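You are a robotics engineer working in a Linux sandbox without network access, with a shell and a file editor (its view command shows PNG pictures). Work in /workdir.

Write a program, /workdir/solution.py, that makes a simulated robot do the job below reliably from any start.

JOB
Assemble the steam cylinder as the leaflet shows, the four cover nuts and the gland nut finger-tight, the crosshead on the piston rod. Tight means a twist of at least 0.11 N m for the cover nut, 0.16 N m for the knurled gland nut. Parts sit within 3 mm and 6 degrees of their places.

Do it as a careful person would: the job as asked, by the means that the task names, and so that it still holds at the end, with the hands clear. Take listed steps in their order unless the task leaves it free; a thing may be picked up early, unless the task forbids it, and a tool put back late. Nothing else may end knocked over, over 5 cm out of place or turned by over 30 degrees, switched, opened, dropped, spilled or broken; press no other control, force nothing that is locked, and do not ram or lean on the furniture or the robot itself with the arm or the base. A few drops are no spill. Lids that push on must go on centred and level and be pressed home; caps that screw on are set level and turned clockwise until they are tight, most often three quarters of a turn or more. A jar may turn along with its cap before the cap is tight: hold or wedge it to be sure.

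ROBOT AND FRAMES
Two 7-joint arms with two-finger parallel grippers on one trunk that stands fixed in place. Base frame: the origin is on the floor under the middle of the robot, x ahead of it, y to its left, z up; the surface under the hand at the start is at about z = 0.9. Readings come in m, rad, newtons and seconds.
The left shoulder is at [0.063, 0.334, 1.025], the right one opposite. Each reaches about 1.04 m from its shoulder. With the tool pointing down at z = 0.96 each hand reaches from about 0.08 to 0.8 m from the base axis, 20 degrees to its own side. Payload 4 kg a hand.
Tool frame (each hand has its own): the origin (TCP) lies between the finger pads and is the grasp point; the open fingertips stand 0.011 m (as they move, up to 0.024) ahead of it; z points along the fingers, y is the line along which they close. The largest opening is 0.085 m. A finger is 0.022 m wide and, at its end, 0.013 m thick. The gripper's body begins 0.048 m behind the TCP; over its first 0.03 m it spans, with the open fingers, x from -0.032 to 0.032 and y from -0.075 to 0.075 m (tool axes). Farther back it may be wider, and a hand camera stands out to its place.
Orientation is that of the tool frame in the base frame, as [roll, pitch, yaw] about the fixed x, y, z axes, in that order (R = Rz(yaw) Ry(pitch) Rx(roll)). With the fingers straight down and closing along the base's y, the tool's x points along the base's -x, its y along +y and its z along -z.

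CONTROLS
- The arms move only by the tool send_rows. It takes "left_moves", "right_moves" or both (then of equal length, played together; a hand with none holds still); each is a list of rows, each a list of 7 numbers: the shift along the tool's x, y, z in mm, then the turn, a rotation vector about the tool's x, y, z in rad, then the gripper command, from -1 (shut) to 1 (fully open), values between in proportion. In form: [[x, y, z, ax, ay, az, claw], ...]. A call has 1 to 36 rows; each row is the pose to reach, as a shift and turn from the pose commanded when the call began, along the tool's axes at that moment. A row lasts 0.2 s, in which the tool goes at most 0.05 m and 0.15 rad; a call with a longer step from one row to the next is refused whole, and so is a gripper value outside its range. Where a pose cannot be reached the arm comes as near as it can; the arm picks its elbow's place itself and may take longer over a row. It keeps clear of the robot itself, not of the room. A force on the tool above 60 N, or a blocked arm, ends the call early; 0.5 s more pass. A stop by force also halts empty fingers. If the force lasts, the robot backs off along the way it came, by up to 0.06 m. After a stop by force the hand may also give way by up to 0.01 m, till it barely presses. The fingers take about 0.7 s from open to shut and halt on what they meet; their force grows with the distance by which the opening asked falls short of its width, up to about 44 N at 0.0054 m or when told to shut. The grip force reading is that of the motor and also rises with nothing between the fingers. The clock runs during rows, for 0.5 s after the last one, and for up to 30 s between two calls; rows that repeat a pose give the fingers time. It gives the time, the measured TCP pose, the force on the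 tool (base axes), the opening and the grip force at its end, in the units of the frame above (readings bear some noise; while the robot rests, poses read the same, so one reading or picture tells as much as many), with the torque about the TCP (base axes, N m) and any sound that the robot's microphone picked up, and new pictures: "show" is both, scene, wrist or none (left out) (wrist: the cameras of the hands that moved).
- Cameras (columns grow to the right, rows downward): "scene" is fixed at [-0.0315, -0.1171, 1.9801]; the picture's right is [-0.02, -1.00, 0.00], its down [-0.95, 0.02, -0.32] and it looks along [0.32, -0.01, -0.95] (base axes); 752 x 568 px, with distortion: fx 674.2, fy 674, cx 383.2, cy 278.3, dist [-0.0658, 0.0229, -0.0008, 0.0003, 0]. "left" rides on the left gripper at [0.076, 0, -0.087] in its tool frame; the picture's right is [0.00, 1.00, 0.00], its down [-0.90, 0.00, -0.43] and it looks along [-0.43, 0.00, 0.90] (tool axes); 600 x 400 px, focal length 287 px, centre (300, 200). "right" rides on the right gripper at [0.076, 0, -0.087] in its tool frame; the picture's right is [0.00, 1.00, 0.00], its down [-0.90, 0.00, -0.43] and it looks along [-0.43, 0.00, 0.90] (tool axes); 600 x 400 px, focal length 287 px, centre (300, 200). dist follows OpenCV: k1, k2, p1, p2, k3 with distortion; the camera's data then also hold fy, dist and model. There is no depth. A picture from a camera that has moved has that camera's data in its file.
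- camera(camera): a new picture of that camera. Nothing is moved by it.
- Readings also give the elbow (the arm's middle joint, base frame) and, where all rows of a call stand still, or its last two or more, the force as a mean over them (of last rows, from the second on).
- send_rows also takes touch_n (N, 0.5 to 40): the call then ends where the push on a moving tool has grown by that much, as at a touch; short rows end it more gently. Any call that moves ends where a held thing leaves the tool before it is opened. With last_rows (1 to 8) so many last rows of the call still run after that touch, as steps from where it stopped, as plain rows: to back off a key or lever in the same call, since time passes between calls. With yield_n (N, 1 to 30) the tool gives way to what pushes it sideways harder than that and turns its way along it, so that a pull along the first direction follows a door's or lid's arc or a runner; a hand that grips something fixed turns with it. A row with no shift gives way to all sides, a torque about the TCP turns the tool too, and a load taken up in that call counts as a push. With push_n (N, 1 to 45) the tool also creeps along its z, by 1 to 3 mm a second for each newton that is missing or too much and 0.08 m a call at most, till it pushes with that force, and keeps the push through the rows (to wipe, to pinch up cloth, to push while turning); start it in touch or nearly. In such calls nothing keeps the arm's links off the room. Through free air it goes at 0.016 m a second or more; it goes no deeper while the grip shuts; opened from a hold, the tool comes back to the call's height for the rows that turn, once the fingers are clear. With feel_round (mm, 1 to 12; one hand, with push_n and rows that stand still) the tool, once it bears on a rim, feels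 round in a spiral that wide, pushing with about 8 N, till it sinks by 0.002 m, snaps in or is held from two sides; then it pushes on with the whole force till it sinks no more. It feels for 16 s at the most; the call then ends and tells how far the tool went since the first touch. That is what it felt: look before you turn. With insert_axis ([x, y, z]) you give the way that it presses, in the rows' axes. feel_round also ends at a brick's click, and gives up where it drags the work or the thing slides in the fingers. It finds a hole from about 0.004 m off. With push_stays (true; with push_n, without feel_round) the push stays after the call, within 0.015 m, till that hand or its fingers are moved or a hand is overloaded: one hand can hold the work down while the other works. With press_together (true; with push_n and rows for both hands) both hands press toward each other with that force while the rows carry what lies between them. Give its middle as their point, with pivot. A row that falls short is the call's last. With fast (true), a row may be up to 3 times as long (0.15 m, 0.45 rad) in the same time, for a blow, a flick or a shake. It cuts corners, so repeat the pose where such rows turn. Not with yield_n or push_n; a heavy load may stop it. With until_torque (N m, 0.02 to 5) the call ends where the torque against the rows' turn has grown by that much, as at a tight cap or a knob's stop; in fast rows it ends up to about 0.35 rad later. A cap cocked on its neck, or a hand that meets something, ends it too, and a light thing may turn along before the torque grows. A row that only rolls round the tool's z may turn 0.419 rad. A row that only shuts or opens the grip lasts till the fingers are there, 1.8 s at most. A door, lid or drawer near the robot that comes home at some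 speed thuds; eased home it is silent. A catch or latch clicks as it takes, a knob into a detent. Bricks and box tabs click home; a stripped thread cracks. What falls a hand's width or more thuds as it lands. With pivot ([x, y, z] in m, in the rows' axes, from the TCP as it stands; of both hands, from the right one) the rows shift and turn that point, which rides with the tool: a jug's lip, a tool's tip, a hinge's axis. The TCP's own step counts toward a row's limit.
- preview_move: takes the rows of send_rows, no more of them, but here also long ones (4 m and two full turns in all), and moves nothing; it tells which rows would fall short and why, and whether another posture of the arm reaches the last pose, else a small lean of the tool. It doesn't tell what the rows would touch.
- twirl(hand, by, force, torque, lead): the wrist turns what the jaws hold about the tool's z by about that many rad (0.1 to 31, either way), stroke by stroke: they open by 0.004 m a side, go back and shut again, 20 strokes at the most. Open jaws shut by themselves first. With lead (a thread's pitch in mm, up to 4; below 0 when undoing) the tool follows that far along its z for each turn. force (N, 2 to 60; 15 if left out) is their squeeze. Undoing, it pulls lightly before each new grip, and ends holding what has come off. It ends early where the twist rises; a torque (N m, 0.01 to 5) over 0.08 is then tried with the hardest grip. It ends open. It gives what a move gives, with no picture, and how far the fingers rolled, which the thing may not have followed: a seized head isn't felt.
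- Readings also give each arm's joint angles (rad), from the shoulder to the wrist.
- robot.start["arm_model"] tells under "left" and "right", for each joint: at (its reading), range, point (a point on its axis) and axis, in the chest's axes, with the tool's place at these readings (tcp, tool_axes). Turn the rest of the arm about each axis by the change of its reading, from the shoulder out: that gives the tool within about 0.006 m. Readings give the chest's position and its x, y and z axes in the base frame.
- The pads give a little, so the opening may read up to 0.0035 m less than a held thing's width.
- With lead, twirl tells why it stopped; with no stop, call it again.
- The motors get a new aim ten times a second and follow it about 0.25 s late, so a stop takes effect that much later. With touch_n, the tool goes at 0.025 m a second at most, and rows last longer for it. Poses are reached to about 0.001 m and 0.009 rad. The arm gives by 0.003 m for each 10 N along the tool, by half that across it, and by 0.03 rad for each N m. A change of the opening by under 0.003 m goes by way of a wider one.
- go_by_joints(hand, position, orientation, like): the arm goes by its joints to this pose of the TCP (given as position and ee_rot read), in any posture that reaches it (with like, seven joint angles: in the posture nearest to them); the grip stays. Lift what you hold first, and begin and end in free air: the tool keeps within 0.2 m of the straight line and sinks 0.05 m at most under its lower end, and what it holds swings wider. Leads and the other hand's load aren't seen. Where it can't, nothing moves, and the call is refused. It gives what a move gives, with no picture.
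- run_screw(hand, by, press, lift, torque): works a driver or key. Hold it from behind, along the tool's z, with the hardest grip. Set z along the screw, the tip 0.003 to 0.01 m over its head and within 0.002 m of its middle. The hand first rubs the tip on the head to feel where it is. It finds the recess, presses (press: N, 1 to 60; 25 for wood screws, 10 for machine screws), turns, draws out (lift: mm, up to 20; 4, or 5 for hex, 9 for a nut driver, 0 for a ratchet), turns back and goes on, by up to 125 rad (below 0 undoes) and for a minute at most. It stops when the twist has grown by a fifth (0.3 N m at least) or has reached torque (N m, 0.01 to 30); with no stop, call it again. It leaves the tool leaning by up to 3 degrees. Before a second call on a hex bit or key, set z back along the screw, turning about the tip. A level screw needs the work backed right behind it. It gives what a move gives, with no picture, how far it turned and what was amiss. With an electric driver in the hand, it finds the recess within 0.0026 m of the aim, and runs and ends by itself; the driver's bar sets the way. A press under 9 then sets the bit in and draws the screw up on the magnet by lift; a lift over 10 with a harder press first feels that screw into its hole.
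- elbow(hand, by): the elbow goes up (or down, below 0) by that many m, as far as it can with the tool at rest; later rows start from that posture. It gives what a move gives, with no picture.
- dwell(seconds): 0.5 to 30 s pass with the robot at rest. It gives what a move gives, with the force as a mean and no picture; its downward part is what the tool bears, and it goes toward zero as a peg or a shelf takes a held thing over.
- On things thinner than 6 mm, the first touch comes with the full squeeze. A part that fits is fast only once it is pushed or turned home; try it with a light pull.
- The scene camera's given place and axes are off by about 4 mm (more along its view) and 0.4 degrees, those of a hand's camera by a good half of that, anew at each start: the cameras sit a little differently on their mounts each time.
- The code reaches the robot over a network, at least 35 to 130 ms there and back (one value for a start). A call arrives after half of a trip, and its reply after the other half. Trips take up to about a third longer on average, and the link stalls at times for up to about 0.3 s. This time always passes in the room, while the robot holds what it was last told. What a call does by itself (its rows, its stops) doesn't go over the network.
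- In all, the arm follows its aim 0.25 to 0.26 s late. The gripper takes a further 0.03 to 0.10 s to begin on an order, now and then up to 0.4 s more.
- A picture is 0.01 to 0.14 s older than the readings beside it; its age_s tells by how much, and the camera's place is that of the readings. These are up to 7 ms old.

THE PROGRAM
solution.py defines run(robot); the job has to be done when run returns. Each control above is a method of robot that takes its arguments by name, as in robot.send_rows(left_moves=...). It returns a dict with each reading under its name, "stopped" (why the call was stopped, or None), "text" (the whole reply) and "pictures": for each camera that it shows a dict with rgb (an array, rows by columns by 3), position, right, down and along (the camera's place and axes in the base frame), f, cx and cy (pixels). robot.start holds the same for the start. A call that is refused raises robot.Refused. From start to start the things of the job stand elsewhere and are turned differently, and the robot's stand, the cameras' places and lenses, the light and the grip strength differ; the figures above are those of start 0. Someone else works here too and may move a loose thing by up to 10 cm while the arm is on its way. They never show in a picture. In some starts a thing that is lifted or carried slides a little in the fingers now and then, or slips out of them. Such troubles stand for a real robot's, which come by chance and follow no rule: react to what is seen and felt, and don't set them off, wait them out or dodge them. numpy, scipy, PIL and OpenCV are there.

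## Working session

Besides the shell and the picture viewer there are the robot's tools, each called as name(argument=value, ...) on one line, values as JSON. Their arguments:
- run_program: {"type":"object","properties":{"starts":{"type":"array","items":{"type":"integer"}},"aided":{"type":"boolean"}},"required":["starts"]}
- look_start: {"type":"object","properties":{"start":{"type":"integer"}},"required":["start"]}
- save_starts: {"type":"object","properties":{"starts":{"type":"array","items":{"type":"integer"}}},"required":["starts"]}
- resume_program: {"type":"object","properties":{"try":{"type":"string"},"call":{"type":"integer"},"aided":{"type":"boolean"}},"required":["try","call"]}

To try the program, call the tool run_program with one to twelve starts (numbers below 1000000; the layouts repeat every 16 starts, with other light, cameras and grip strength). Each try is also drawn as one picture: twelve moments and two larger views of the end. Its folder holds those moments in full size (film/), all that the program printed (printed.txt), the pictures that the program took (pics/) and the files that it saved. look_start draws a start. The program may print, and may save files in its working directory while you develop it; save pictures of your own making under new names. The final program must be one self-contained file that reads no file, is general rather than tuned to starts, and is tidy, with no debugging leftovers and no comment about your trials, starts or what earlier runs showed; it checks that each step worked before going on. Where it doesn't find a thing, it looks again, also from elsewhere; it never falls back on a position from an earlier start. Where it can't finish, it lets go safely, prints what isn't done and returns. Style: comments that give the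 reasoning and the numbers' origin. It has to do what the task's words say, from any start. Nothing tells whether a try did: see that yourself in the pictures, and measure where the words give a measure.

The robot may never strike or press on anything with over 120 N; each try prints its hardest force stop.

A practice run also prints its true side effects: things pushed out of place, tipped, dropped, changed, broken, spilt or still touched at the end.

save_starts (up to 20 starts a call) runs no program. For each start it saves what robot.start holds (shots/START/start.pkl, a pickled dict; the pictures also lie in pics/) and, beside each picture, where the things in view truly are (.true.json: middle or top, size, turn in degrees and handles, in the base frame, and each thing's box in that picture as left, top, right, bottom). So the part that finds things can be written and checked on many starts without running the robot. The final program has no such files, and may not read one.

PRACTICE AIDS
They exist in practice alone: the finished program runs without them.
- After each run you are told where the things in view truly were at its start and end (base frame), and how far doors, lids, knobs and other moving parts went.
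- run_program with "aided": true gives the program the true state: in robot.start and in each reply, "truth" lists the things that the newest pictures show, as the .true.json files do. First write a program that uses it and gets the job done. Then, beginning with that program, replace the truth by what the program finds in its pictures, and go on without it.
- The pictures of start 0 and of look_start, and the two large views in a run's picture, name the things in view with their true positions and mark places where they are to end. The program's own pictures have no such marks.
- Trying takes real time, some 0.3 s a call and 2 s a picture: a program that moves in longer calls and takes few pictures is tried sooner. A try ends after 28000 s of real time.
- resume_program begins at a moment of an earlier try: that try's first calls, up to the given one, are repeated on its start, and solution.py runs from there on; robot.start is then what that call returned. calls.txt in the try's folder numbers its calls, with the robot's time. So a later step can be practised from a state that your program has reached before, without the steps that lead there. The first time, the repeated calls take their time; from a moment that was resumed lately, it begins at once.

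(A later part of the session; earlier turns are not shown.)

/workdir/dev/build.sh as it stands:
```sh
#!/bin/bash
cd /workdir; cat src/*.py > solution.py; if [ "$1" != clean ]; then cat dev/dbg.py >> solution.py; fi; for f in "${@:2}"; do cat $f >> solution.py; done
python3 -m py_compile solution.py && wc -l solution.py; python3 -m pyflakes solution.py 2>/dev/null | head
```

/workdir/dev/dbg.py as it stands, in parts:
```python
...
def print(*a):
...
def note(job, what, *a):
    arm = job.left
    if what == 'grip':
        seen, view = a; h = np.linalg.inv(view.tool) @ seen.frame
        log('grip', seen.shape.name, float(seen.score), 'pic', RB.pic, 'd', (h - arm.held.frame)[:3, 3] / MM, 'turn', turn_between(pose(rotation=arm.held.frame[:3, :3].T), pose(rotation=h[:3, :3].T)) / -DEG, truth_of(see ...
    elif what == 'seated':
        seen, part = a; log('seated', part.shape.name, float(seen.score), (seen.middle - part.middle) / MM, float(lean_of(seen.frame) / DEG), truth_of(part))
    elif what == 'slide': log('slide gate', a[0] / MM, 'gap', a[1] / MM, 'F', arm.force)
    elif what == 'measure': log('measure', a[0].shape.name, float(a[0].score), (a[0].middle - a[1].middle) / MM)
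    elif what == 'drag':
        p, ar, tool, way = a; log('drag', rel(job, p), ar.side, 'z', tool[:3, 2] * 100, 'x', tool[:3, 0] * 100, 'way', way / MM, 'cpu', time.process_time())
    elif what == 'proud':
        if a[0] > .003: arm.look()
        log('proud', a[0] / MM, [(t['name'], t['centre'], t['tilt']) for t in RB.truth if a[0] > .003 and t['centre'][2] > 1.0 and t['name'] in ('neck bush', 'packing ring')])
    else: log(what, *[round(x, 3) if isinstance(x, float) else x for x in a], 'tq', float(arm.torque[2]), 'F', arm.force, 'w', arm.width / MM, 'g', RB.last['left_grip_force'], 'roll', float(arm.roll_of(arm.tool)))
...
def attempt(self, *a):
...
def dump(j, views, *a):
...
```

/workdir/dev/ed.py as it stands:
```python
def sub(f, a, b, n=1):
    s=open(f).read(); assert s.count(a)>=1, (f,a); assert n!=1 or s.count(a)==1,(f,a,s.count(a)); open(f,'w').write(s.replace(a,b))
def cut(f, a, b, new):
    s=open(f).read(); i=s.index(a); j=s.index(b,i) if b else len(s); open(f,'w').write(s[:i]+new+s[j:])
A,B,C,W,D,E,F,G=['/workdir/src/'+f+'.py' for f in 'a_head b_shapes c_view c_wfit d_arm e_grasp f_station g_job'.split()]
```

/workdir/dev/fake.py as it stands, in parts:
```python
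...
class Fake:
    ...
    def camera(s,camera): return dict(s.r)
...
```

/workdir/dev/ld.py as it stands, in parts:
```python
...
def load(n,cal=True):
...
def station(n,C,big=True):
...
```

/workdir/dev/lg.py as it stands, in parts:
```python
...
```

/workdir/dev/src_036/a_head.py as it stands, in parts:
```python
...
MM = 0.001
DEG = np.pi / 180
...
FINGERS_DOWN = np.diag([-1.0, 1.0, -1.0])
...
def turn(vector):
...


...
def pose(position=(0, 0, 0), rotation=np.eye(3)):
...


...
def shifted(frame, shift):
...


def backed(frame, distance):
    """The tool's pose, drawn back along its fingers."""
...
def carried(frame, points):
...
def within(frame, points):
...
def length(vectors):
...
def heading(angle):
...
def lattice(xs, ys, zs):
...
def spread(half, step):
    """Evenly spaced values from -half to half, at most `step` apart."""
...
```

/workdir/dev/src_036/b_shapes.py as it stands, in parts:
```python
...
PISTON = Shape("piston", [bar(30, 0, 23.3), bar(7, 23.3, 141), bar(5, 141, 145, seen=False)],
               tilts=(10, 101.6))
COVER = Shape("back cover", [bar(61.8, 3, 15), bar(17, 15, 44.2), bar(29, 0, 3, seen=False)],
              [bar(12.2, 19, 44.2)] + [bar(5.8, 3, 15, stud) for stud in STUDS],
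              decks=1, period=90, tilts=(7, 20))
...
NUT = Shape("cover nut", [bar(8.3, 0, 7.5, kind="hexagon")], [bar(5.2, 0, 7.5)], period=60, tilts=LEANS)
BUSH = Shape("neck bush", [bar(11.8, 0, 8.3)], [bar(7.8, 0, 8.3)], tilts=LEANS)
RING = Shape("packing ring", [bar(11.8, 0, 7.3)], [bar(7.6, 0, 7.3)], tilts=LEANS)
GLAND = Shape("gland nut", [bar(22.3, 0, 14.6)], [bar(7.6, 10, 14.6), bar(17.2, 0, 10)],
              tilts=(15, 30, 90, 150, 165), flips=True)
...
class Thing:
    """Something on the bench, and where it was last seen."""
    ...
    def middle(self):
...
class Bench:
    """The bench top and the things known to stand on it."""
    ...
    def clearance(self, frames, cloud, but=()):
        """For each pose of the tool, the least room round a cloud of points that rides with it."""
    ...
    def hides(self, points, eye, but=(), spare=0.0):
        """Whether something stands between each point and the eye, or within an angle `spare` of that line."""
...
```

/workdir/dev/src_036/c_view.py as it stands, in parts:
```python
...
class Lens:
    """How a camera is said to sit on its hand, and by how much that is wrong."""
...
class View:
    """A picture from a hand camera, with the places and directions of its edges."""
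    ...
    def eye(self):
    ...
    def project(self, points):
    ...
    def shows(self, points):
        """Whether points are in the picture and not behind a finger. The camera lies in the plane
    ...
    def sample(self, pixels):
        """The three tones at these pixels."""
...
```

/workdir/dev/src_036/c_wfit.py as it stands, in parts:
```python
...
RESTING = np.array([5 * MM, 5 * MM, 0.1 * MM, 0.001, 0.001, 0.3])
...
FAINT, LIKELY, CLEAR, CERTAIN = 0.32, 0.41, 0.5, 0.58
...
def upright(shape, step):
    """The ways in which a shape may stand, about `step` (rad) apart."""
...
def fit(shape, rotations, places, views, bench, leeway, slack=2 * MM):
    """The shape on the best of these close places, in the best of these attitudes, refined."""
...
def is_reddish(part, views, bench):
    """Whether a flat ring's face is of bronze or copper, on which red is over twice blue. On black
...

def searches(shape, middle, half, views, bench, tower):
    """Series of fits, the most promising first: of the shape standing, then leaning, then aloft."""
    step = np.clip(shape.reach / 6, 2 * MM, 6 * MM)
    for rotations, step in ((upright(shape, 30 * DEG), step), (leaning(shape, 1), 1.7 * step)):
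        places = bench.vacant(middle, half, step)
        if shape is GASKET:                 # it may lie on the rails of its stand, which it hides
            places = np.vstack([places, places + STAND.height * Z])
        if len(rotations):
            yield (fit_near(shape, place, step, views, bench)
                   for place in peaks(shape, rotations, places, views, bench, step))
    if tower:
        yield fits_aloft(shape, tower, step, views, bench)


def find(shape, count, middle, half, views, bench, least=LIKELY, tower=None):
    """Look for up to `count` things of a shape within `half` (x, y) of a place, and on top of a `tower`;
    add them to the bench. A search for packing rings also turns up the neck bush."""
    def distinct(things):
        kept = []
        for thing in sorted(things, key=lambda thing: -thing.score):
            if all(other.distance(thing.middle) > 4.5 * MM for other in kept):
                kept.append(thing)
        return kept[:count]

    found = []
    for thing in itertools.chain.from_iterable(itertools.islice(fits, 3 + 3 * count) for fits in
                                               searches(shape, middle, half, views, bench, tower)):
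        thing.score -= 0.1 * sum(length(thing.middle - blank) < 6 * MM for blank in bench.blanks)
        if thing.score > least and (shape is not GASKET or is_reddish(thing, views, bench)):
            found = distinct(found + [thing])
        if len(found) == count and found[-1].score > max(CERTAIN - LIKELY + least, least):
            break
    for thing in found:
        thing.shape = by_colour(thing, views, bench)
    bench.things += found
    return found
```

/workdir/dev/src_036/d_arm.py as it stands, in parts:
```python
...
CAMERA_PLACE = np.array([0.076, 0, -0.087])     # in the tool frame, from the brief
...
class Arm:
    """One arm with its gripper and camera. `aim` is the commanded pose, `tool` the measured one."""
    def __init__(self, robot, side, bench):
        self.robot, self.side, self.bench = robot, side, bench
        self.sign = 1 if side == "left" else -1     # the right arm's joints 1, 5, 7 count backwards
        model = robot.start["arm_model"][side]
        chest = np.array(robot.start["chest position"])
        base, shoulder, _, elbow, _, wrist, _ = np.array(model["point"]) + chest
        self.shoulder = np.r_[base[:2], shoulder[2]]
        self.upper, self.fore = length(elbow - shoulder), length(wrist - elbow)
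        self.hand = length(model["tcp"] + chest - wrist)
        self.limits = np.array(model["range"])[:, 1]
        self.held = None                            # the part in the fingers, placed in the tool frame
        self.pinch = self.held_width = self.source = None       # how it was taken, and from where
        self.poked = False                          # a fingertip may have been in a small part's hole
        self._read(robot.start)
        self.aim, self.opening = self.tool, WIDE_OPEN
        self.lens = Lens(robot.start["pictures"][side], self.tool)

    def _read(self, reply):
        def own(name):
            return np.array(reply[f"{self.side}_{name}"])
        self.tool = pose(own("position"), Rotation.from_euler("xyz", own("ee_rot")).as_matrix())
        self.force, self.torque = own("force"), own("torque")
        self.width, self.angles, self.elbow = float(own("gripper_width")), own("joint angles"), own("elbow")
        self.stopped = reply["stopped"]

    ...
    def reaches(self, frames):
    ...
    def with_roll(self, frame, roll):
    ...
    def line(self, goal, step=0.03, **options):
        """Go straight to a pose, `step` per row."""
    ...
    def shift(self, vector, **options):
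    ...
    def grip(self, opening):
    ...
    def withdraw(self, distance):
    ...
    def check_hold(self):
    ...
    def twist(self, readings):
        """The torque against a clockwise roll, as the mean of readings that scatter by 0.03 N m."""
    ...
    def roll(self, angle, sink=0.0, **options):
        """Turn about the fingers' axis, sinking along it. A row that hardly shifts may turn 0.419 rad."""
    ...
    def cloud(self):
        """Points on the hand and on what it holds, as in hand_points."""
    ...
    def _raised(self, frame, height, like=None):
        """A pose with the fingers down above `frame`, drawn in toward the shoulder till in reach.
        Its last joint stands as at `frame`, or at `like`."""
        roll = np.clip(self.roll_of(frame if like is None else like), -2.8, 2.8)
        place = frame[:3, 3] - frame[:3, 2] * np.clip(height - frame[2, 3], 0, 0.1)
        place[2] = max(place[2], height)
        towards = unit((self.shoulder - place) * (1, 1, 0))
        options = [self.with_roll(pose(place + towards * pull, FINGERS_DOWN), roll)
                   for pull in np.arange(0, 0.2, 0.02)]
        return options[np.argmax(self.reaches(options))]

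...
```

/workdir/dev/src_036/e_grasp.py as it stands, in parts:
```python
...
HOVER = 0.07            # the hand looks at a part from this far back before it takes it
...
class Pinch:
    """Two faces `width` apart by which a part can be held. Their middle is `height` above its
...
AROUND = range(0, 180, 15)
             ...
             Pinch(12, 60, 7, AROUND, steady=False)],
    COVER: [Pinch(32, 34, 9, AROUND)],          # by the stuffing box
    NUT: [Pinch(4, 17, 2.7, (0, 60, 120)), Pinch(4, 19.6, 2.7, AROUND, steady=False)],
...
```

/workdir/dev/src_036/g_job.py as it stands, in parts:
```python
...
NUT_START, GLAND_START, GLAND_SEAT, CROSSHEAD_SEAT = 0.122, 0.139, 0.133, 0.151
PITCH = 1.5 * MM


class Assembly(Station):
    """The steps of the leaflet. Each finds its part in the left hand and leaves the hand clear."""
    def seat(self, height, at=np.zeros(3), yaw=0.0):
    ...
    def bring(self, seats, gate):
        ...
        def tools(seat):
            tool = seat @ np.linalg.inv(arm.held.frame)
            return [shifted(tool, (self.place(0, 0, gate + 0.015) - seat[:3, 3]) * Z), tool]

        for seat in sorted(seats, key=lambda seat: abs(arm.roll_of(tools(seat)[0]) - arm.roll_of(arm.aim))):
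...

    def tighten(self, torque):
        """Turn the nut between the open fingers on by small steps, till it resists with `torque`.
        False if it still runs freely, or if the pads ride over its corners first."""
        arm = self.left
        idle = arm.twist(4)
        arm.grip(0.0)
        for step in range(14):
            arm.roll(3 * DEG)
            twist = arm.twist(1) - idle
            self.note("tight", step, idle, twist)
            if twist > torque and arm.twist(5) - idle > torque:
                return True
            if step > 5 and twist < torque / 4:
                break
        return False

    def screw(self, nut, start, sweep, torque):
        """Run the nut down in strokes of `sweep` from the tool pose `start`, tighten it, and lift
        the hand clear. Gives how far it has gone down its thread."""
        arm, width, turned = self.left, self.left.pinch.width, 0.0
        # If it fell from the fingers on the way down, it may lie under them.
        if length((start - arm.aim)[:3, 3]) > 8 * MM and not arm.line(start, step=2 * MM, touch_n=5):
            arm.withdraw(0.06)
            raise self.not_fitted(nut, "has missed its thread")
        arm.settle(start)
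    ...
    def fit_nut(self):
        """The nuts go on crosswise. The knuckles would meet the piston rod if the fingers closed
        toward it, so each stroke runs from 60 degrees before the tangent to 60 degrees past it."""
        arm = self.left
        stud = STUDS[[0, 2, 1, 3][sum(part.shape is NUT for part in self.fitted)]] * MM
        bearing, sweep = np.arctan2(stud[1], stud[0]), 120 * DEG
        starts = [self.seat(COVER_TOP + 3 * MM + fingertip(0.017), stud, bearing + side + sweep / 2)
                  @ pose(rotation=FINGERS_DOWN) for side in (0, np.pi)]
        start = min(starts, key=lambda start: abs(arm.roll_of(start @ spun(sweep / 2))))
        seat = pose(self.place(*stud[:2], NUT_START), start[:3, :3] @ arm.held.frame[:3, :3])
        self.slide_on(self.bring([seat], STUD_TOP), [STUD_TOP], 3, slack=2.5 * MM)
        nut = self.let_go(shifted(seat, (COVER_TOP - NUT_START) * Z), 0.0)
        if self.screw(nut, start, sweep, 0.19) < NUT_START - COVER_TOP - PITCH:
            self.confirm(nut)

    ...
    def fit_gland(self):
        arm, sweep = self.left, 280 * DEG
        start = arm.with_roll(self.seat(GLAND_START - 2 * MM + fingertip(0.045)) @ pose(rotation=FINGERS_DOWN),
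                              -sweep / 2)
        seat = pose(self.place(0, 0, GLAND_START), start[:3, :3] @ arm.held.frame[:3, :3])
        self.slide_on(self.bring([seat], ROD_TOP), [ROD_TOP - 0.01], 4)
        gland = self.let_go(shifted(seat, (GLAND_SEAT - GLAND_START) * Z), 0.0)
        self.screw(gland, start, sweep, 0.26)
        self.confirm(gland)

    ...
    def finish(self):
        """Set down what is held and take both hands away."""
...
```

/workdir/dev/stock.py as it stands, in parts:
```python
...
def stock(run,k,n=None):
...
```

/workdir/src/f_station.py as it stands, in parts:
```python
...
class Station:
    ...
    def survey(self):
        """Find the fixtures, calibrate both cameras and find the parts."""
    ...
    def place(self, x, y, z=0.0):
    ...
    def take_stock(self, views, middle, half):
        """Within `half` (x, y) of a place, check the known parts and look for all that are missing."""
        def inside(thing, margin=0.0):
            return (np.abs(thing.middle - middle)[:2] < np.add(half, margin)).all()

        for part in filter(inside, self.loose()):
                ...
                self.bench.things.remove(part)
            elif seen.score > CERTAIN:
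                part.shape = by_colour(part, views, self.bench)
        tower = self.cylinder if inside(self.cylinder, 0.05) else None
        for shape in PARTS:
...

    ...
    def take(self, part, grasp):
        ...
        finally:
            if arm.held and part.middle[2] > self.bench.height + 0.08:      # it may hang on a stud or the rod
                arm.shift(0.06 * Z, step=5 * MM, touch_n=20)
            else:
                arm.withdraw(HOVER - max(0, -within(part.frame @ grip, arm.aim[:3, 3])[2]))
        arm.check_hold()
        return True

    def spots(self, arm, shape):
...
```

View /workdir/v/m.png

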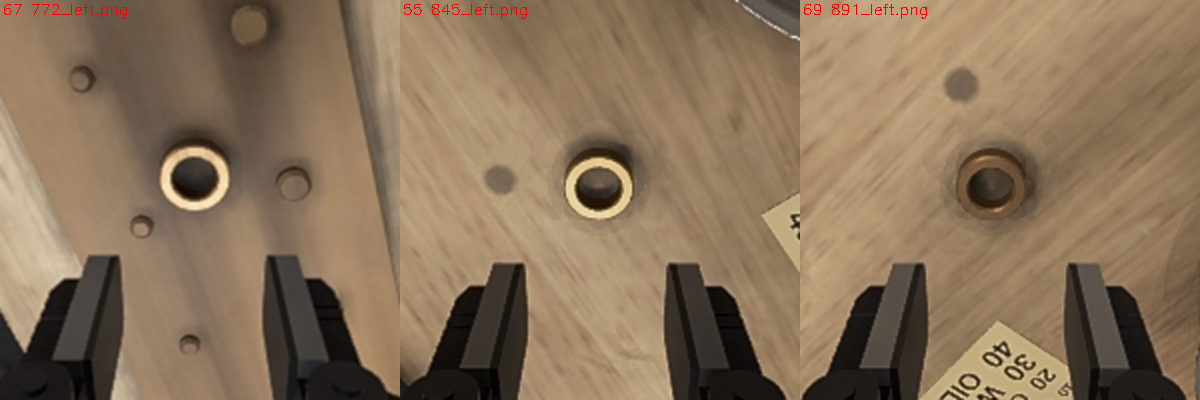

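```bash
cd /workdir; cat > dev/t_col.py <<'EOF'
exec(open('/workdir/dev/stock.py').read())
import re,glob
rows=[]
def stats(part,view,b):
    radius=(part.shape.solids[0].half[0]+part.shape.holes[0].half[0])/2
    face=carried(part.frame,radius*heading(np.arange(12)*30*DEG)+part.shape.height*Z)
    ok=view.shows(face)&~b.hides(face,view.eye,[part])
    if ok.sum()<8: return None
    t=np.median(view.sample(view.project(face)[None])[0,ok],0)
    px=view.project(face[ok]).round().astype(int); rgb=np.median(view.rgb[px[:,1],px[:,0]],0)
    return t[0],t[1],rgb,length(view.eye-part.middle),np.median(np.log(view.rgb[::8,::8].astype(float)+8))
for run in sorted(glob.glob('runs/03[06]_*')+glob.glob('runs/021_*')):
    log=open(run+'/log.txt').read(); m=re.search(r'survey \[ *([\d.-]+) +([\d.-]+) +([\d.-]+) *\]',log)
    if not m: continue
    C=np.array([float(x) for x in m.groups()])*MM
    L=sorted([f for f in os.listdir(run+'/pics') if f.endswith('.png') and not f.startswith('000')],key=lambda f:int(f.split('_')[0]))
    def view(k,op):
        f=L[k-1]; d=json.load(open(f'{run}/pics/{f[:-4]}.json')); d=d.get('camera',d); d['rgb']=cv2.imread(f'{run}/pics/{f}')[:,:,::-1].copy()
        lens=Lens.__new__(Lens); lens.error=np.eye(4); lens.mount=pose(CAMERA_PLACE,np.array([[0,1,0],[-.903,0,-.43],[-.43,0,.903]]).T)
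        v=View(d,lens,op); v.rgb=d['rgb']; return v
    b=Bench()
    for m in re.finditer(r'sight (bush|ring)\[(-?\d+), (-?\d+), (-?\d+)\] ([\d.]+) pic (\d+) moved (\S+) true-est \[ *(\S+) +(\S+)',log):
        kind=m[1]
        if abs(float(m[8]))+abs(float(m[9]))>20: kind='bush' if kind=='ring' else 'ring'
        if float(m[5])<.6: continue
        p=C+np.array([int(m[2]),int(m[3]),int(m[4])-4])*MM; v=view(int(m[6]),.033)
        s=fit(RING,upright(RING,1),p+lattice(spread(.006,.0015),spread(.006,.0015),0),[v],b,RESTING)
        st=stats(s,v,b)
        if st and s.score>.6: rows.append((kind,run[5:],int(m[6]))+st)
for n in range(16):
    V,C,T,lens=load(n); b=station(n,C)
    for t in (T.values() if isinstance(T,dict) else T):
        if t['name'] in('neck bush','packing ring') and t['tilt']<3:
            sh=SH[t['name']]; p=Thing(sh,pose(np.array(t['centre'])-sh.middle))
            for k,v in enumerate(V):
                st=stats(p,v,b)
                if st: rows.append((t['name'].split()[1],f'd{n}',k)+st)
pickle.dump(rows,open('v/col.pkl','wb'))
import matplotlib; 
EOF
sed -i '$d' dev/t_col.py; time python3 dev/t_col.py 2>&1 | tail -5; python3 - <<'EOF'
import pickle,numpy as np,cv2
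R=pickle.load(open('/workdir/v/col.pkl','rb')); print(len(R))
im=np.full((600,1200,3),255,np.uint8)
for r in R:
    c=(0,0,255) if r[0]=='bush' else (0,0,0); close=r[6]<.22
    cv2.circle(im,(int((r[3]-2.5)/3.2*600),int(550-r[4]/2.6*500)),3 if close else 1,c,-1)
    cv2.circle(im,(600+int((r[3]-r[7]+2)/3.2*600),int(550-r[4]/2.6*500)),3 if close else 1,c,-1)
y=int(550-.81/2.6*500); cv2.line(im,(0,y),(1200,y),(0,160,0)); cv2.line(im,(600,0),(600,600),(0,0,0))
for v in (3,3.5,4,4.5,5,5.5): cv2.putText(im,str(v),(int((v-2.5)/3.2*600),595),0,.4,(255,0,0))
for v in (-1.5,-1,-.5,0,.5,1): cv2.putText(im,str(v),(600+int((v+2)/3.2*600),595),0,.4,(255,0,0))
cv2.imwrite('/workdir/v/m.png',im)
EOF
```

```text
Traceback (most recent call last):
  File "/workdir/dev/t_col.py", line 16, in <module>
    L=sorted([f for f in os.listdir(run+'/pics') if f.endswith('.png') and not f.startswith('000')],key=lambda f:int(f.split('_')[0]))
                         ~~~~~~~~~~^^^^^^^^^^^^^
FileNotFoundError: [Errno 2] No such file or directory: 'runs/021_start0/pics'
real	0m1.313s
user	0m0.931s
sys	0m0.170s
Traceback (most recent call last):
  File "<stdin>", line 2, in <module>
FileNotFoundError: [Errno 2] No such file or directory: '/workdir/v/col.pkl'
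```

View /workdir/v/m.png

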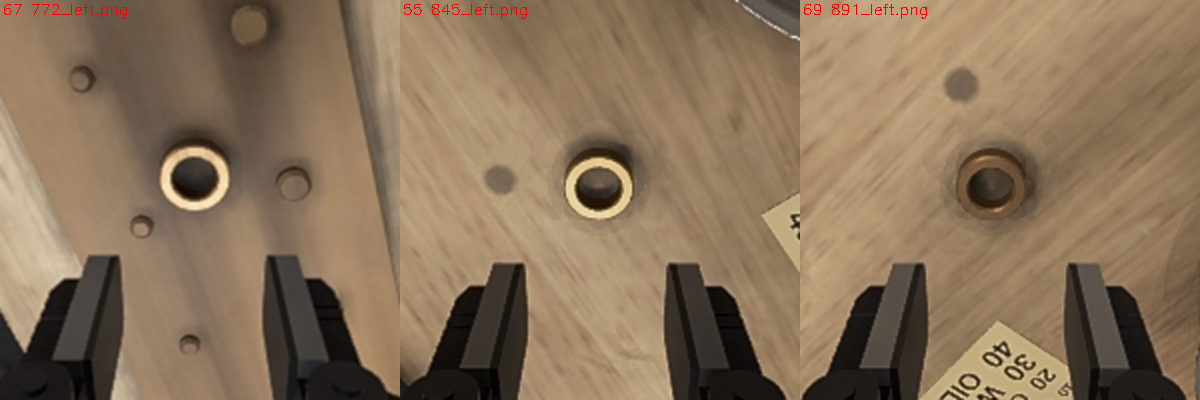

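```bash
cd /workdir; sed -i "s/    if not m: continue/    if not m or not os.path.isdir(run+'\/pics'): continue/" dev/t_col.py; df -h /workdir | tail -1; time python3 dev/t_col.py 2>&1 | tail -5; cat > dev/t_col2.py <<'EOF'
import pickle,numpy as np,cv2
R=pickle.load(open('/workdir/v/col.pkl','rb')); print(len(R))
im=np.full((600,1200,3),255,np.uint8)
for r in R:
    c=(0,0,255) if r[0]=='bush' else (0,0,0); close=r[6]<.22
    cv2.circle(im,(int((r[3]-2.5)/3.2*600),int(550-r[4]/2.6*500)),3 if close else 1,c,-1)
    cv2.circle(im,(600+int((r[3]-r[7]+2)/3.2*600),int(550-r[4]/2.6*500)),3 if close else 1,c,-1)
y=int(550-.81/2.6*500); cv2.line(im,(0,y),(1200,y),(0,160,0)); cv2.line(im,(600,0),(600,600),(0,0,0))
for v in (3,3.5,4,4.5,5,5.5): cv2.putText(im,str(v),(int((v-2.5)/3.2*600),595),0,.4,(255,0,0))
for v in (-1.5,-1,-.5,0,.5,1): cv2.putText(im,str(v),(600+int((v+2)/3.2*600),595),0,.4,(255,0,0))
cv2.imwrite('/workdir/v/m.png',im)
EOF
python3 dev/t_col2.py
```

```text
/dev/vda        252G  5.3G   76G   7% /
732
real	0m42.250s
user	0m36.712s
sys	0m4.861s
```

View /workdir/v/m.png

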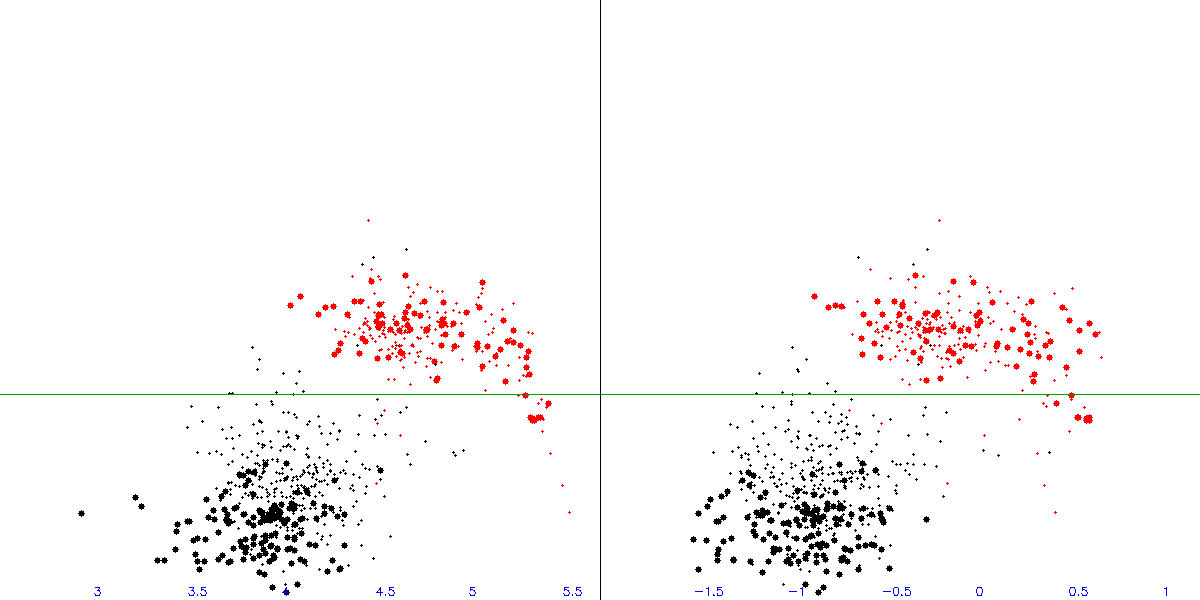

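```bash
cd /workdir; sed -n '1,/^def is_reddish/p' src/c_wfit.py; python3 dev/lg.py 036_start232 1460 1850 170 | head -50
```

```text
# ----------------------------------------------------------------------- fitting to pictures

# How far a thing may be from where it is expected: x, y, z (m) and the turns about them (rad).
RESTING = np.array([5 * MM, 5 * MM, 0.1 * MM, 0.001, 0.001, 0.3])
LEANING = np.array([5 * MM, 5 * MM, 2 * MM, 0.3, 0.3, 0.3])
CAUGHT = np.array([5 * MM, 5 * MM, 5 * MM, 0.3, 0.3, 0.3])
# A score is the share of a model's edges that the pictures bear out. The thing itself scores 0.5
# to 0.9; knots, pegs and print stay under 0.4. A faint fit will do just where the thing is expected.
FAINT, LIKELY, CLEAR, CERTAIN = 0.32, 0.41, 0.5, 0.58


def support(shape, normals, sure):
    """The score in one view, from how sure each edge point is (rows) in each of some fits (columns).
    It is taken across the direction in which it is least, so that a straight edge of something else
    counts for nothing. Fixtures and the piston, which may show in part, are scored by all edges alike."""
    if shape.half.max() > 0.07:
        return sure.mean(-2, np.float32)
    weights = (heading(np.arange(6) * 30 * DEG)[:, :2] @ np.swapaxes(normals, -1, -2)) ** 2
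    weights /= weights.sum(-1, keepdims=True) + 0.01
    return (weights.astype(np.float32) @ sure.astype(np.float32)).min(-2)


def upright(shape, step):
    """The ways in which a shape may stand, about `step` (rad) apart."""
    return np.array([turn(yaw * Z) @ turn(flip * np.pi * X) for flip in range(1 + shape.flips)
                     for yaw in np.arange(0, max(shape.period, step) - 1e-6, step)])


def leaning(shape, fineness):
    """The ways in which it may lean or lie, on a face or on a corner, and toward more sides the longer it is."""
    bearings = fineness * max(6, int(shape.half[2] / (3 * MM)))
    yaws = np.linspace(0, shape.period, 2 if shape.reach < 0.05 else 8, endpoint=False)
    return np.array([turn(heading(bearing) * tilt) @ turn((bearing + yaw) * Z)
                     for tilt in shape.tilts for yaw in np.unique(yaws)
                     for bearing in np.arange(bearings) * 2 * np.pi / bearings])


def tumbled(shape, step):
    """All the ways in which it may be turned, about `step` (rad) apart."""
    def round_to(end, step):
        return np.linspace(0, end, max(1, int(np.ceil(end / step))), endpoint=False)

    most = np.pi / 2 * (1 + shape.flips)
    return np.array([turn(heading(bearing) * tilt) @ turn(yaw * Z) for tilt in [*round_to(most, step), most]
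                     for bearing in round_to(2 * np.pi, step / (np.sin(tilt) + 1e-6))
                     for yaw in round_to(shape.period, step)])


def rough_scores(shape, rotations, places, views, bench, slack):
    """How well the shape, resting on each place in each attitude, fits the edges in the views.
    The places lie close together, so that one outline serves for them all."""
    lift = shape.depth(rotations)[:, None] * Z
    total, weight = np.zeros((2, len(rotations), len(places)), np.float32)
    for view in views:
        shown = np.arange(len(places))
        if shape.reach < 0.1:               # a large thing may show in part though its middle does not
            tops = places + 1.5 * lift.mean(0)
            shown = np.flatnonzero(view.shows(tops))
            if len(shown):
                _, cells, cell = np.unique(np.round(tops[shown] / 0.012) @ (1, 1e3, 1e6), True, True)
                shown = shown[~bench.hides(tops[shown[cells]], view.eye)[cell]]
        if not len(shown):
            continue
        middle, camera = places[shown].mean(0) + lift, view.camera
        sights = np.einsum("ai,aij->aj", unit(view.eye - middle), rotations)
        outlines = np.array([shape.rough_outline(sight) for sight in sights])
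        points, tangents = np.einsum("aij,akmj->kami", rotations, outlines)
        normals = view.edge_normals(points + middle[:, None], tangents)[1]
        bins = np.round(np.arctan2(normals[..., 1], normals[..., 0]) / np.pi * EDGE_BINS) % EDGE_BINS
        offsets = ((points + lift[:, None]) @ camera[:3, :3]).astype(np.float32)[:, :, None]
        anchors = within(camera, places[shown]).astype(np.float32)
        x, y, z = (offsets[..., axis] + anchors[:, axis].copy() for axis in range(3))
        scale = np.float32(view.focal) / np.maximum(z, 0.05)
        (rows, columns), sharpness = view.free.shape, view.sharpness(middle[0])
        pixels = (np.clip(y * scale + np.float32(rows / 2), 0, rows - 1).astype(np.int32) * columns
                  + np.clip(x * scale + np.float32(columns / 2), 0, columns - 1).astype(np.int32))
        evidence = view.evidence(2 ** np.searchsorted([1.5, 3, 6], slack * np.sqrt(sharpness) / MM))
        total[:, shown] += sharpness / 255 * support(
            shape, normals, evidence.take(pixels + bins.astype(np.int32)[..., None] * rows * columns))
        share = view.free.take(pixels).mean(1, np.float32)
        weight[:, shown] += sharpness * (share if shape.reach > 0.1 else np.sqrt(share))
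    return total / (weight + 0.15)          # what is hardly seen at all scores low


def peaks(shape, rotations, places, views, bench, step):
    """Of places that lie `step` apart, those where the shape fits best, in that order."""
    scores = np.zeros(len(places))
    tiles = np.floor(places / 0.11) @ (1, 1e3, 0)
    for tile in (tiles == tile for tile in np.unique(tiles)):
        for some in np.array_split(rotations, 1 + len(rotations) * tile.sum() // 100000):   # to save memory
            scores[tile] = np.maximum(scores[tile], rough_scores(
                shape, some, places[tile], views, bench, 0.6 * step).max(0))
    while scores.max(initial=0) > 0.05:
        place = places[scores.argmax()]
        scores[length(places - place) < min(shape.reach, 0.03)] = 0
        yield place


def refine(thing, views, bench, leeway, slack=2 * MM, axes=np.eye(3)):
    """The thing, moved until its edges lie on those in the views, with its score.
    `leeway` counts along and about `axes`; edges are looked for up to about `slack` away."""
    body = carried(thing.frame, thing.shape.skin[::7])
    shares = {view: view.shows(body).mean() for view in views}
    sights = []
    for view in sorted(views, key=lambda view: -view.sharpness(thing.middle) * shares[view])[:6]:
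        if shares[view] > 0:
            points, tangents = thing.shape.outline(within(thing.frame, view.eye))
            shown = view.shows(carried(thing.frame, points))
            shown[shown] = ~bench.hides(carried(thing.frame, points[shown]), view.eye, but=[thing])
            if shown.mean() > 0.15:
                sights.append((view, points[shown], tangents[shown],
                               view.sharpness(thing.middle) * shown.mean()))
    thing, moved = Thing(thing.shape, thing.frame), np.zeros(6)
    for reach in (slack, slack, (slack + MM) / 3, 0.0, 0.0):
        normal, right, total = np.diag(leeway ** -2.0), -moved / leeway ** 2, 0.0
        for view, points, tangents, worth in sights:
            points = carried(thing.frame, points)
            pixels, normals = view.edge_normals(points, tangents @ thing.frame[:3, :3].T)
            scale = view.focal / within(view.camera, points)[:, 2].mean()
            offsets, sure = view.nearest_edges(pixels, normals, max(1, int(np.ceil(reach * scale))))
            pull = ((view.project(points + MM * axes.T[:, None]) - pixels) * normals).sum(-1).T / MM
            slopes = np.c_[pull, np.cross((points - thing.middle) @ axes, pull)]
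            normal += slopes.T * sure @ slopes
            right += slopes.T * sure @ offsets
            total += worth * support(thing.shape, normals, sure[:, None])[0]
        change = np.linalg.solve(normal, right)
        moved += change
        rotation = turn(axes @ change[3:]) @ thing.frame[:3, :3]
        thing.frame = pose(thing.middle + axes @ change[:3] - rotation @ thing.shape.middle, rotation)
    thing.shown = sum(sight[3] for sight in sights)
    thing.score = total / (thing.shown + 0.15)
    return thing


def fit(shape, rotations, places, views, bench, leeway, slack=2 * MM):
    """The shape on the best of these close places, in the best of these attitudes, refined."""
    scores = np.vstack([rough_scores(shape, some, places, views, bench, 0.6 * slack)
                        for some in np.array_split(rotations, 1 + len(rotations) * len(places) // 100000)])
    attitude, place = np.unravel_index(scores.argmax(), scores.shape)
    rotation = rotations[attitude]
    frame = pose(places[place] + shape.depth(rotation) * Z - rotation @ shape.middle, rotation)
    return refine(Thing(shape, frame), views, bench, leeway, slack)


def fit_near(shape, place, half, views, bench):
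    """The best fit within `half` of a place: standing, or else leaning if that is clearly better."""
    places = place + lattice(spread(half, max(MM, half / 8)), spread(half, max(MM, half / 8)), 0)
    thing = fit(shape, upright(shape, min(10 * DEG, 6 * MM / shape.reach)), places, views, bench, RESTING)
    if thing.score > CERTAIN or not len(shape.tilts):
        return thing
    half = max(half, min(shape.reach / 2, 0.02))
    levels = np.unique(bench.ground(place + lattice(*[spread(shape.reach, shape.reach)] * 2, 0))[:, 2])
    levels = levels[np.abs(levels - place[2]) < 0.02]       # it may lean from a lower level on to a higher
    places = place * (1, 1, 0) + lattice(spread(half, half / 5), spread(half, half / 5), levels)
    tipped = fit(shape, leaning(shape, 2), places, views, bench, LEANING)
    return tipped if tipped.score > thing.score + 0.05 else thing


def fits_aloft(shape, tower, step, views, bench):
    """Fits of a shape that has fallen on the top of `tower` and may be caught there in any way."""
    half, angle = 0.06 + 0.6 * shape.reach, 1.5 * step / shape.half.max()
    places = lattice(spread(half, step), spread(half, step), np.arange(0.1 - 1.1 * shape.reach, 0.16, step))
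    places = carried(tower.frame, places[length(places[:, :2]) < half])
    gaps = bench.distance(places)
    places = places[(gaps > -shape.half[0] / 2) & (gaps < min(0.7 * shape.reach, 0.02))]
    rims = np.vstack([points for piece in shape.solids for points, _ in piece.edges])
    coarse, fine, things = tumbled(shape, angle), tumbled(shape, angle / 2), []
    for place in itertools.islice(peaks(shape, coarse, places, views, bench, step), 30):
        axis = coarse[rough_scores(shape, coarse, place[None], views, bench, 0.6 * step).argmax(), :, 2]
        thing = fit(shape, fine[fine[:, :, 2] @ axis > np.cos(angle)],
                    place + lattice(*[spread(step, step / 2)] * 3), views, bench, CAUGHT, step / 2)
        things.append(refine(thing, views, bench, CAUGHT))
        # Studs and holes lend edges to any fit up here; and one that lies in a fitted part is that part.
        things[-1].score -= 0.1 + (np.mean(bench.distance(carried(things[-1].frame, rims)) < MM) > 0.6)
    return sorted(things, key=lambda thing: -thing.score)


def is_reddish(part, views, bench):
[1471] SOUND 897 ['heard: thud']
[1471] call 897 left {} row 11 the held thing left the tool F [ 0.3 0.4 -0.1] at [ 347.8 60.6 1130.3]
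[1471] TROUBLE the left arm was stopped on its way: stopped in row 11 (left hand): the held thing left the tool; the commanded pose is now the measured one pic 83 call 89
[1487] stock 87 crosshead[46, -93, 15]T89 0.54 UNSEEN [('ring', [-1, -1, 130], 0)]
[1514] drag crosshead[46, -93, 15]T89 0.54 left z [ 64.4 41.4 -64.3] x [ 19.8 -90.2 -38.3] way [-18.2 -23.9 0. ]
[1522] call 914 left {'touch_n': 3} row 4 TOUCH F [0.3 0.5 1.2] at [387.3 -17. 953.5]
[1536] call 919 left {'touch_n': 3} row 13 TOUCH F [ 0.2 0. -0.3] at [484.2 177.6 923.7]
[1536] wipe -0.00 tq 0.00 F [ 0.2 0. -0.3] w 0.00 g 31.60 roll -0.17
[1558] stock 91 crosshead[34, -101, 13]T90 0.67 UNSEEN [('ring', [-1, -1, 130], 0)]
[1569] drag crosshead[34, -101, 13]T90 0.67 left z [ 61.8 45.3 -64.3] x [ 25.3 -88.8 -38.3] way [-24.2 -17.7 0. ]
[1578] call 940 left {'touch_n': 3} row 6 TOUCH F [ 0. -0.1 -0.3] at [377.7 -22.7 949.3]
[1592] call 945 left {'touch_n': 3} row 12 TOUCH F [-1.2 0. 0.5] at [483.5 178.2 923.9]
[1592] wipe -0.00 tq 0.00 F [-1.2 0. 0.5] w 0.00 g 31.00 roll -0.21
[1613] stock 95 crosshead[11, -118, 12]T88 0.67 UNSEEN [('ring', [-1, -1, 130], 0)]
[1630] drag crosshead[11, -118, 12]T88 0.67 left z [ 66.4 38.2 -64.3] x [-73.2 15.6 -66.3] way [-29.6 -5.1 0. ]
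[1636] call 962 left {'touch_n': 3} row 5 TOUCH F [ 0.1 0. -0.3] at [358.8 -42.2 949.5]
[1651] call 967 left {'touch_n': 3} row 13 TOUCH F [0.7 0.5 0.7] at [483.3 181.1 923.8]
[1651] wipe -0.00 tq 0.01 F [0.7 0.5 0.7] w 0.00 g 30.90 roll 1.36
[1670] stock 99 crosshead[-17, -124, 13]T89 0.69 UNSEEN [('ring', [-1, -1, 130], 0)]
[1695] drag crosshead[-17, -124, 13]T89 0.69 left z [ 7.8 41.5 -90.6] x [-76.7 60.6 21.1] way [30. -0.4 0. ]
[1702] call 985 left {'touch_n': 3} row 7 TOUCH F [ 0.1 -0.1 1.2] at [334.4 -41.4 950.7]
[1715] call 990 left {'touch_n': 3} row 13 TOUCH F [-0.6 0.8 0.8] at [482.2 180.8 923.8]
[1715] wipe -0.00 tq 0.03 F [-0.6 0.8 0.8] w 0.00 g 31.00 roll 2.50
[1731] stock 103 crosshead[9, -124, 12]T89 0.65 UNSEEN [('ring', [-1, -1, 130], 0)]
[1731] take crosshead[9, -124, 12]T89 0.65 left cost 28.14 lean 31.43
[1771] set down crosshead[57, 155, 14]T88 1.00
[1771] take crosshead[57, 155, 14]T88 1.00 left cost 13.13 lean 28.16
[1801] set down crosshead[32, 190, 27] 1.00
[1801] take crosshead[32, 190, 27] 1.00 left cost 0.16 lean 0.00
[1805] take crosshead[28, 197, 27] 0.73 left cost 0.00 lean 0.01
[1848] end MB 312 pics 114 calls 1057
```

```bash
cd /workdir; cat > /tmp/e.py <<'EOF'
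exec(open('/workdir/dev/ed.py').read())
cut(W, 'def is_reddish', 'def searches', '''def face_tones(part, views, bench):
    """The middling brightness and redness (as in View) of a flat ring's face; NaN if it does not show."""
    radius = (part.shape.solids[0].half[0] + part.shape.holes[0].half[0]) / 2
    face = carried(part.frame, radius * heading(np.arange(12) * 30 * DEG) + part.shape.height * Z)
    tones = np.concatenate([view.sample(view.project(face)[None])[
        0, view.shows(face) & ~bench.hides(face, view.eye, [part]), :2] for view in views])
    return np.median(tones, 0) if len(tones) else np.full(2, np.nan)


def is_copper(part, views, bench):
    """On copper, red is over twice blue; on the steel flange, shaped like the gasket, they are equal."""
    return face_tones(part, views, bench)[1] > 2 * np.log(1.5)


def by_colour(part, views, bench):
    """The part's shape: the bronze bush and a black packing ring differ in little but colour. Glare
    makes the bronze paler but brighter; weighed thus, it measures 3.5 to 4.2 and the packing 2 to 3.2."""
    if part.shape not in (BUSH, RING):
        return part.shape
    bronze = face_tones(part, views, bench) @ (0.6, 1)
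    return part.shape if np.isnan(bronze) else BUSH if bronze > 3.35 else RING


''')
sub(W,'is_reddish(thing','is_copper(thing'); sub(G,'is_reddish(part','is_copper(part')
sub(F,'''            elif seen.score > CERTAIN:
                part.shape = by_colour(part, views, self.bench)''','''            elif seen.score > LIKELY:
                part.shape = by_colour(part, views, self.bench)''')
cut(G,'    def tighten','    def screw','''    def tighten(self, torque):
        """Turn the nut between the open fingers on by small steps, till three readings in a row come to
        `torque` on average. False if it still runs freely, or if the pads ride over its corners first."""
        arm, twists = self.left, []
        idle = arm.twist(4)
        arm.grip(0.0)
        for step in range(14):
            arm.roll(3 * DEG)
            twists.append(arm.twist(1) - idle)
            self.note("tight", step, idle, twists[-1])
            if sum(twists[-3:]) > 3 * torque:
                return True
            if step > 5 and twists[-1] < torque / 4:
                break
        return False

''')
sub(G,'PITCH = 1.5 * MM\n','''PITCH = 1.5 * MM
# The twists asked for, plus three times the scatter of the mean reading. The weakest grip slips at 0.24.
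NUT_TWIST, GLAND_TWIST = 0.11 + 0.065, 0.16 + 0.065
''')
sub(G,'sweep, 0.19)','sweep, NUT_TWIST)'); sub(G,'sweep, 0.26)','sweep, GLAND_TWIST)')
sub(E,'COVER: [Pinch(32, 34, 9, AROUND)],          # by','COVER: [Pinch(32, 34, 14, AROUND)],         # by')
sub(D,'''        self.poked = False  ''','''        self.cant = 0.0                             # how far the hand is leaned over to carry it
        self.poked = False  ''')
sub(D,'''        self.force, self.torque = own("force"), own("torque")
''','''        self.torque, self.squeeze = own("torque"), float(own("grip_force"))
''')
sub(D,'''        self.held = None
        self.grip(self.pinch.opening)
''','''        self.held, self.cant = None, 0.0
        self.grip(self.pinch.opening)

    def canted(self, frame):
        """A pose of the tool, leaned by `cant` about the underside of the held part."""
        pivot = self.held.frame[:3, 3]
        return frame @ pose(pivot, turn(self.cant * X)) @ pose(-pivot)
''')
sub(D,'''        options = [self.with_roll(pose(place + towards * pull, FINGERS_DOWN), roll)
''','''        rotation = frame[:3, :3] if self.cant else FINGERS_DOWN
        options = [self.with_roll(pose(place + towards * pull, rotation), roll)
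''')
sub(D,'''        Its last joint stands as at `frame`, or at `like`."""''','''        Its last joint stands as at `frame`, or at `like`. A canted hand keeps its lean."""''')
sub(F,'''            if arm.held and part.middle[2] > self.bench.height + 0.08:      # it may hang on a stud or the rod
                arm.shift(0.06 * Z, step=5 * MM, touch_n=20)
            else:
                arm.withdraw(HOVER - max(0, -within(part.frame @ grip, arm.aim[:3, 3])[2]))
        arm.check_hold()
        return True
''','''            if not arm.held:
                arm.withdraw(HOVER - max(0, -within(part.frame @ grip, arm.aim[:3, 3])[2]))
        self.lift(arm)
        arm.check_hold()
        return True

    def lift(self, arm):
        """Raise the part just taken. The pads' friction bears 0.55 of the grip force, so a weak grip
        hardly holds the 11 N cover: leaned by 30 degrees, the lower finger takes an eighth off that load."""
        if arm.source.middle[2] > self.bench.height + 0.08:         # it may hang on a stud or the rod
            return arm.shift(0.06 * Z, step=5 * MM, touch_n=20)
        if arm.held.shape is COVER and (arm.squeeze < 23 or self.tries > 2):
            lean = np.copysign(30 * DEG, within(arm.aim, arm.shoulder)[1])      # the wrist toward the shoulder
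            for arm.cant in (lean, -lean):
                way = [arm.canted(backed(arm.aim, HOVER * share)) for share in (0.6, 1)]
                if arm.reaches(way).all() and self.bench.clearance(way, arm.cloud()).min() > 3 * MM:
                    return arm.line(way[-1])
            arm.cant = 0.0
        arm.withdraw(HOVER)
''')
sub(G,'''            return [shifted(tool, (self.place(0, 0, gate + 0.015) - seat[:3, 3]) * Z), tool]
''','''            return [arm.canted(shifted(tool, (self.place(0, 0, gate + 0.015) - seat[:3, 3]) * Z)), tool]
''')
EOF
python3 /tmp/e.py; grep -n "\.force" src/*.py dev/dbg.py dev/fake.py | head; sed -i 's/arm\.force/np.array(RB.last["left_force"])/g' dev/dbg.py; cat > dev/x6.py <<'EOF'
def exp_run(robot):
    job = Assembly(robot); job.survey()
    _line = Arm.line
    def spy(self, *a, **k):
        r = _line(self, *a, **k)
        if self.held and self.held.shape is COVER:
            robot.camera(camera='left'); t = [t for t in RB.truth if t['name'] == 'back cover']
            if t: log('   spy', k, 'rel', within(self.tool, np.array(t[0]['centre'])) / MM, 'at', (np.array(t[0]['centre']) - job.cylinder.frame[:3, 3]) / MM, 'tilt', t[0]['tilt'], 'w', self.width / MM)
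        return r
    Arm.line = spy
    for sh, st in ((PISTON, job.fit_piston), (COVER, job.fit_cover), (NUT, job.fit_nut), (GLAND, job.fit_gland)):
        try: job.attempt(sh, st); print('done', sh.name)
        except Hopeless as h: print('FAILED', h); break
    job.finish()
_run = exp_run
EOF
dev/build.sh x dev/x6.py
```

```text
dev/dbg.py:51:    elif what == 'slide': log('slide gate', a[0] / MM, 'gap', a[1] / MM, 'F', arm.force)
dev/dbg.py:58:    else: log(what, *[round(x, 3) if isinstance(x, float) else x for x in a], 'tq', float(arm.torque[2]), 'F', arm.force, 'w', arm.width / MM, 'g', RB.last['left_grip_force'], 'roll', float(arm.roll_of(arm.tool)))
2193 solution.py
```

run_program(starts=[234], aided=true)

```text
start 234: the program ran to its end; ended at 843 s after 408 calls; force stops 0; side effects: none; picture: runs/041_start234/film.png
truly, at the start (base frame, m): piston with rod middle [0.595, 0.356, 0.972], turned 112.0 degrees; copper gasket middle [0.361, 0.41, 0.915], turned -90.0 degrees; back cover middle [0.544, 0.537, 0.922], turned 16.0 degrees; neck bush middle [0.602, 0.247, 0.904], turned -168.0 degrees; packing ring middle [0.411, -0.166, 0.904], turned 70.0 degrees; packing ring middle [0.381, -0.248, 0.904], turned -72.0 degrees; crosshead middle [0.384, -0.094, 0.935], turned -90.0 degrees; cover nut middle [0.555, 0.229, 0.904], turned 61.0 degrees; cover nut middle [0.388, 0.109, 0.909], turned -68.0 degrees; cover nut middle [0.309, -0.285, 0.904], turned -85.0 degrees; cover nut middle [0.461, 0.119, 0.904], turned 7.0 degrees; knurled gland nut middle [0.317, -0.184, 0.908], turned -89.0 degrees; cylinder leaflet middle [0.552, -0.13, 1.033], turned -90.0 degrees
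truly, at the end (base frame, m): piston with rod middle [0.456, 0.23, 0.995], turned 81.0 degrees; copper gasket middle [0.361, 0.41, 0.915], turned -90.0 degrees; back cover middle [0.457, 0.23, 1.018], turned 0.0 degrees; neck bush middle [0.602, 0.247, 0.904], turned -168.0 degrees; packing ring middle [0.411, -0.166, 0.904], turned 70.0 degrees; packing ring middle [0.381, -0.248, 0.904], turned -72.0 degrees; crosshead middle [0.384, -0.094, 0.935], turned -90.0 degrees; cover nut middle [0.555, 0.229, 0.904], turned 61.0 degrees; cover nut middle [0.388, 0.109, 0.909], turned -68.0 degrees; cover nut middle [0.309, -0.285, 0.904], turned -85.0 degrees; cover nut middle [0.461, 0.119, 0.904], turned 7.0 degrees; knurled gland nut middle [0.317, -0.184, 0.908], turned -89.0 degrees; job card middle [0.736, 0.23, 0.9], turned -84.0 degrees; safety goggles middle [0.386, -0.77, 0.937], turned -80.0 degrees; chip brush middle [0.436, -0.51, 0.908], turned 5.0 degrees; left fitting bench drawer middle [0.468, 0.481, 0.777], slid to 0.0 (shut 0.0, open 0.445)
truly, parts that move: vice jaw slides from 0 (shut) to 80 (open) mm: 0 at the start, 0 to 0 on the way, 0 at the end; left fitting bench drawer slides from 0 (shut) to 445 (open) mm: 0 at the start, 0 to 0 on the way, 0 at the end; vice screw bar turns from 0 (shut) to 200 (open) degrees: 0 at the start, 0 to 0 on the way, 0 at the end
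[158] done piston
[206] trying again: the back cover does not sit in its place
[313] trying again: the back cover does not sit in its place
[412] trying again: the back cover does not sit in its place
[515] trying again: the back cover does not sit in its place
[617] trying again: the back cover does not sit in its place
[716] trying again: the back cover does not sit in its place
[779] trying again: the back cover has slipped out of the fingers
[842] trying again: the back cover has slipped out of the fingers
[842] FAILED the back cover has slipped out of the fingers
[843] while clearing away: the left arm was stopped on its way: stopped in row 4 (left hand): the held thing left the tool; the commanded pose is now the measured one
```

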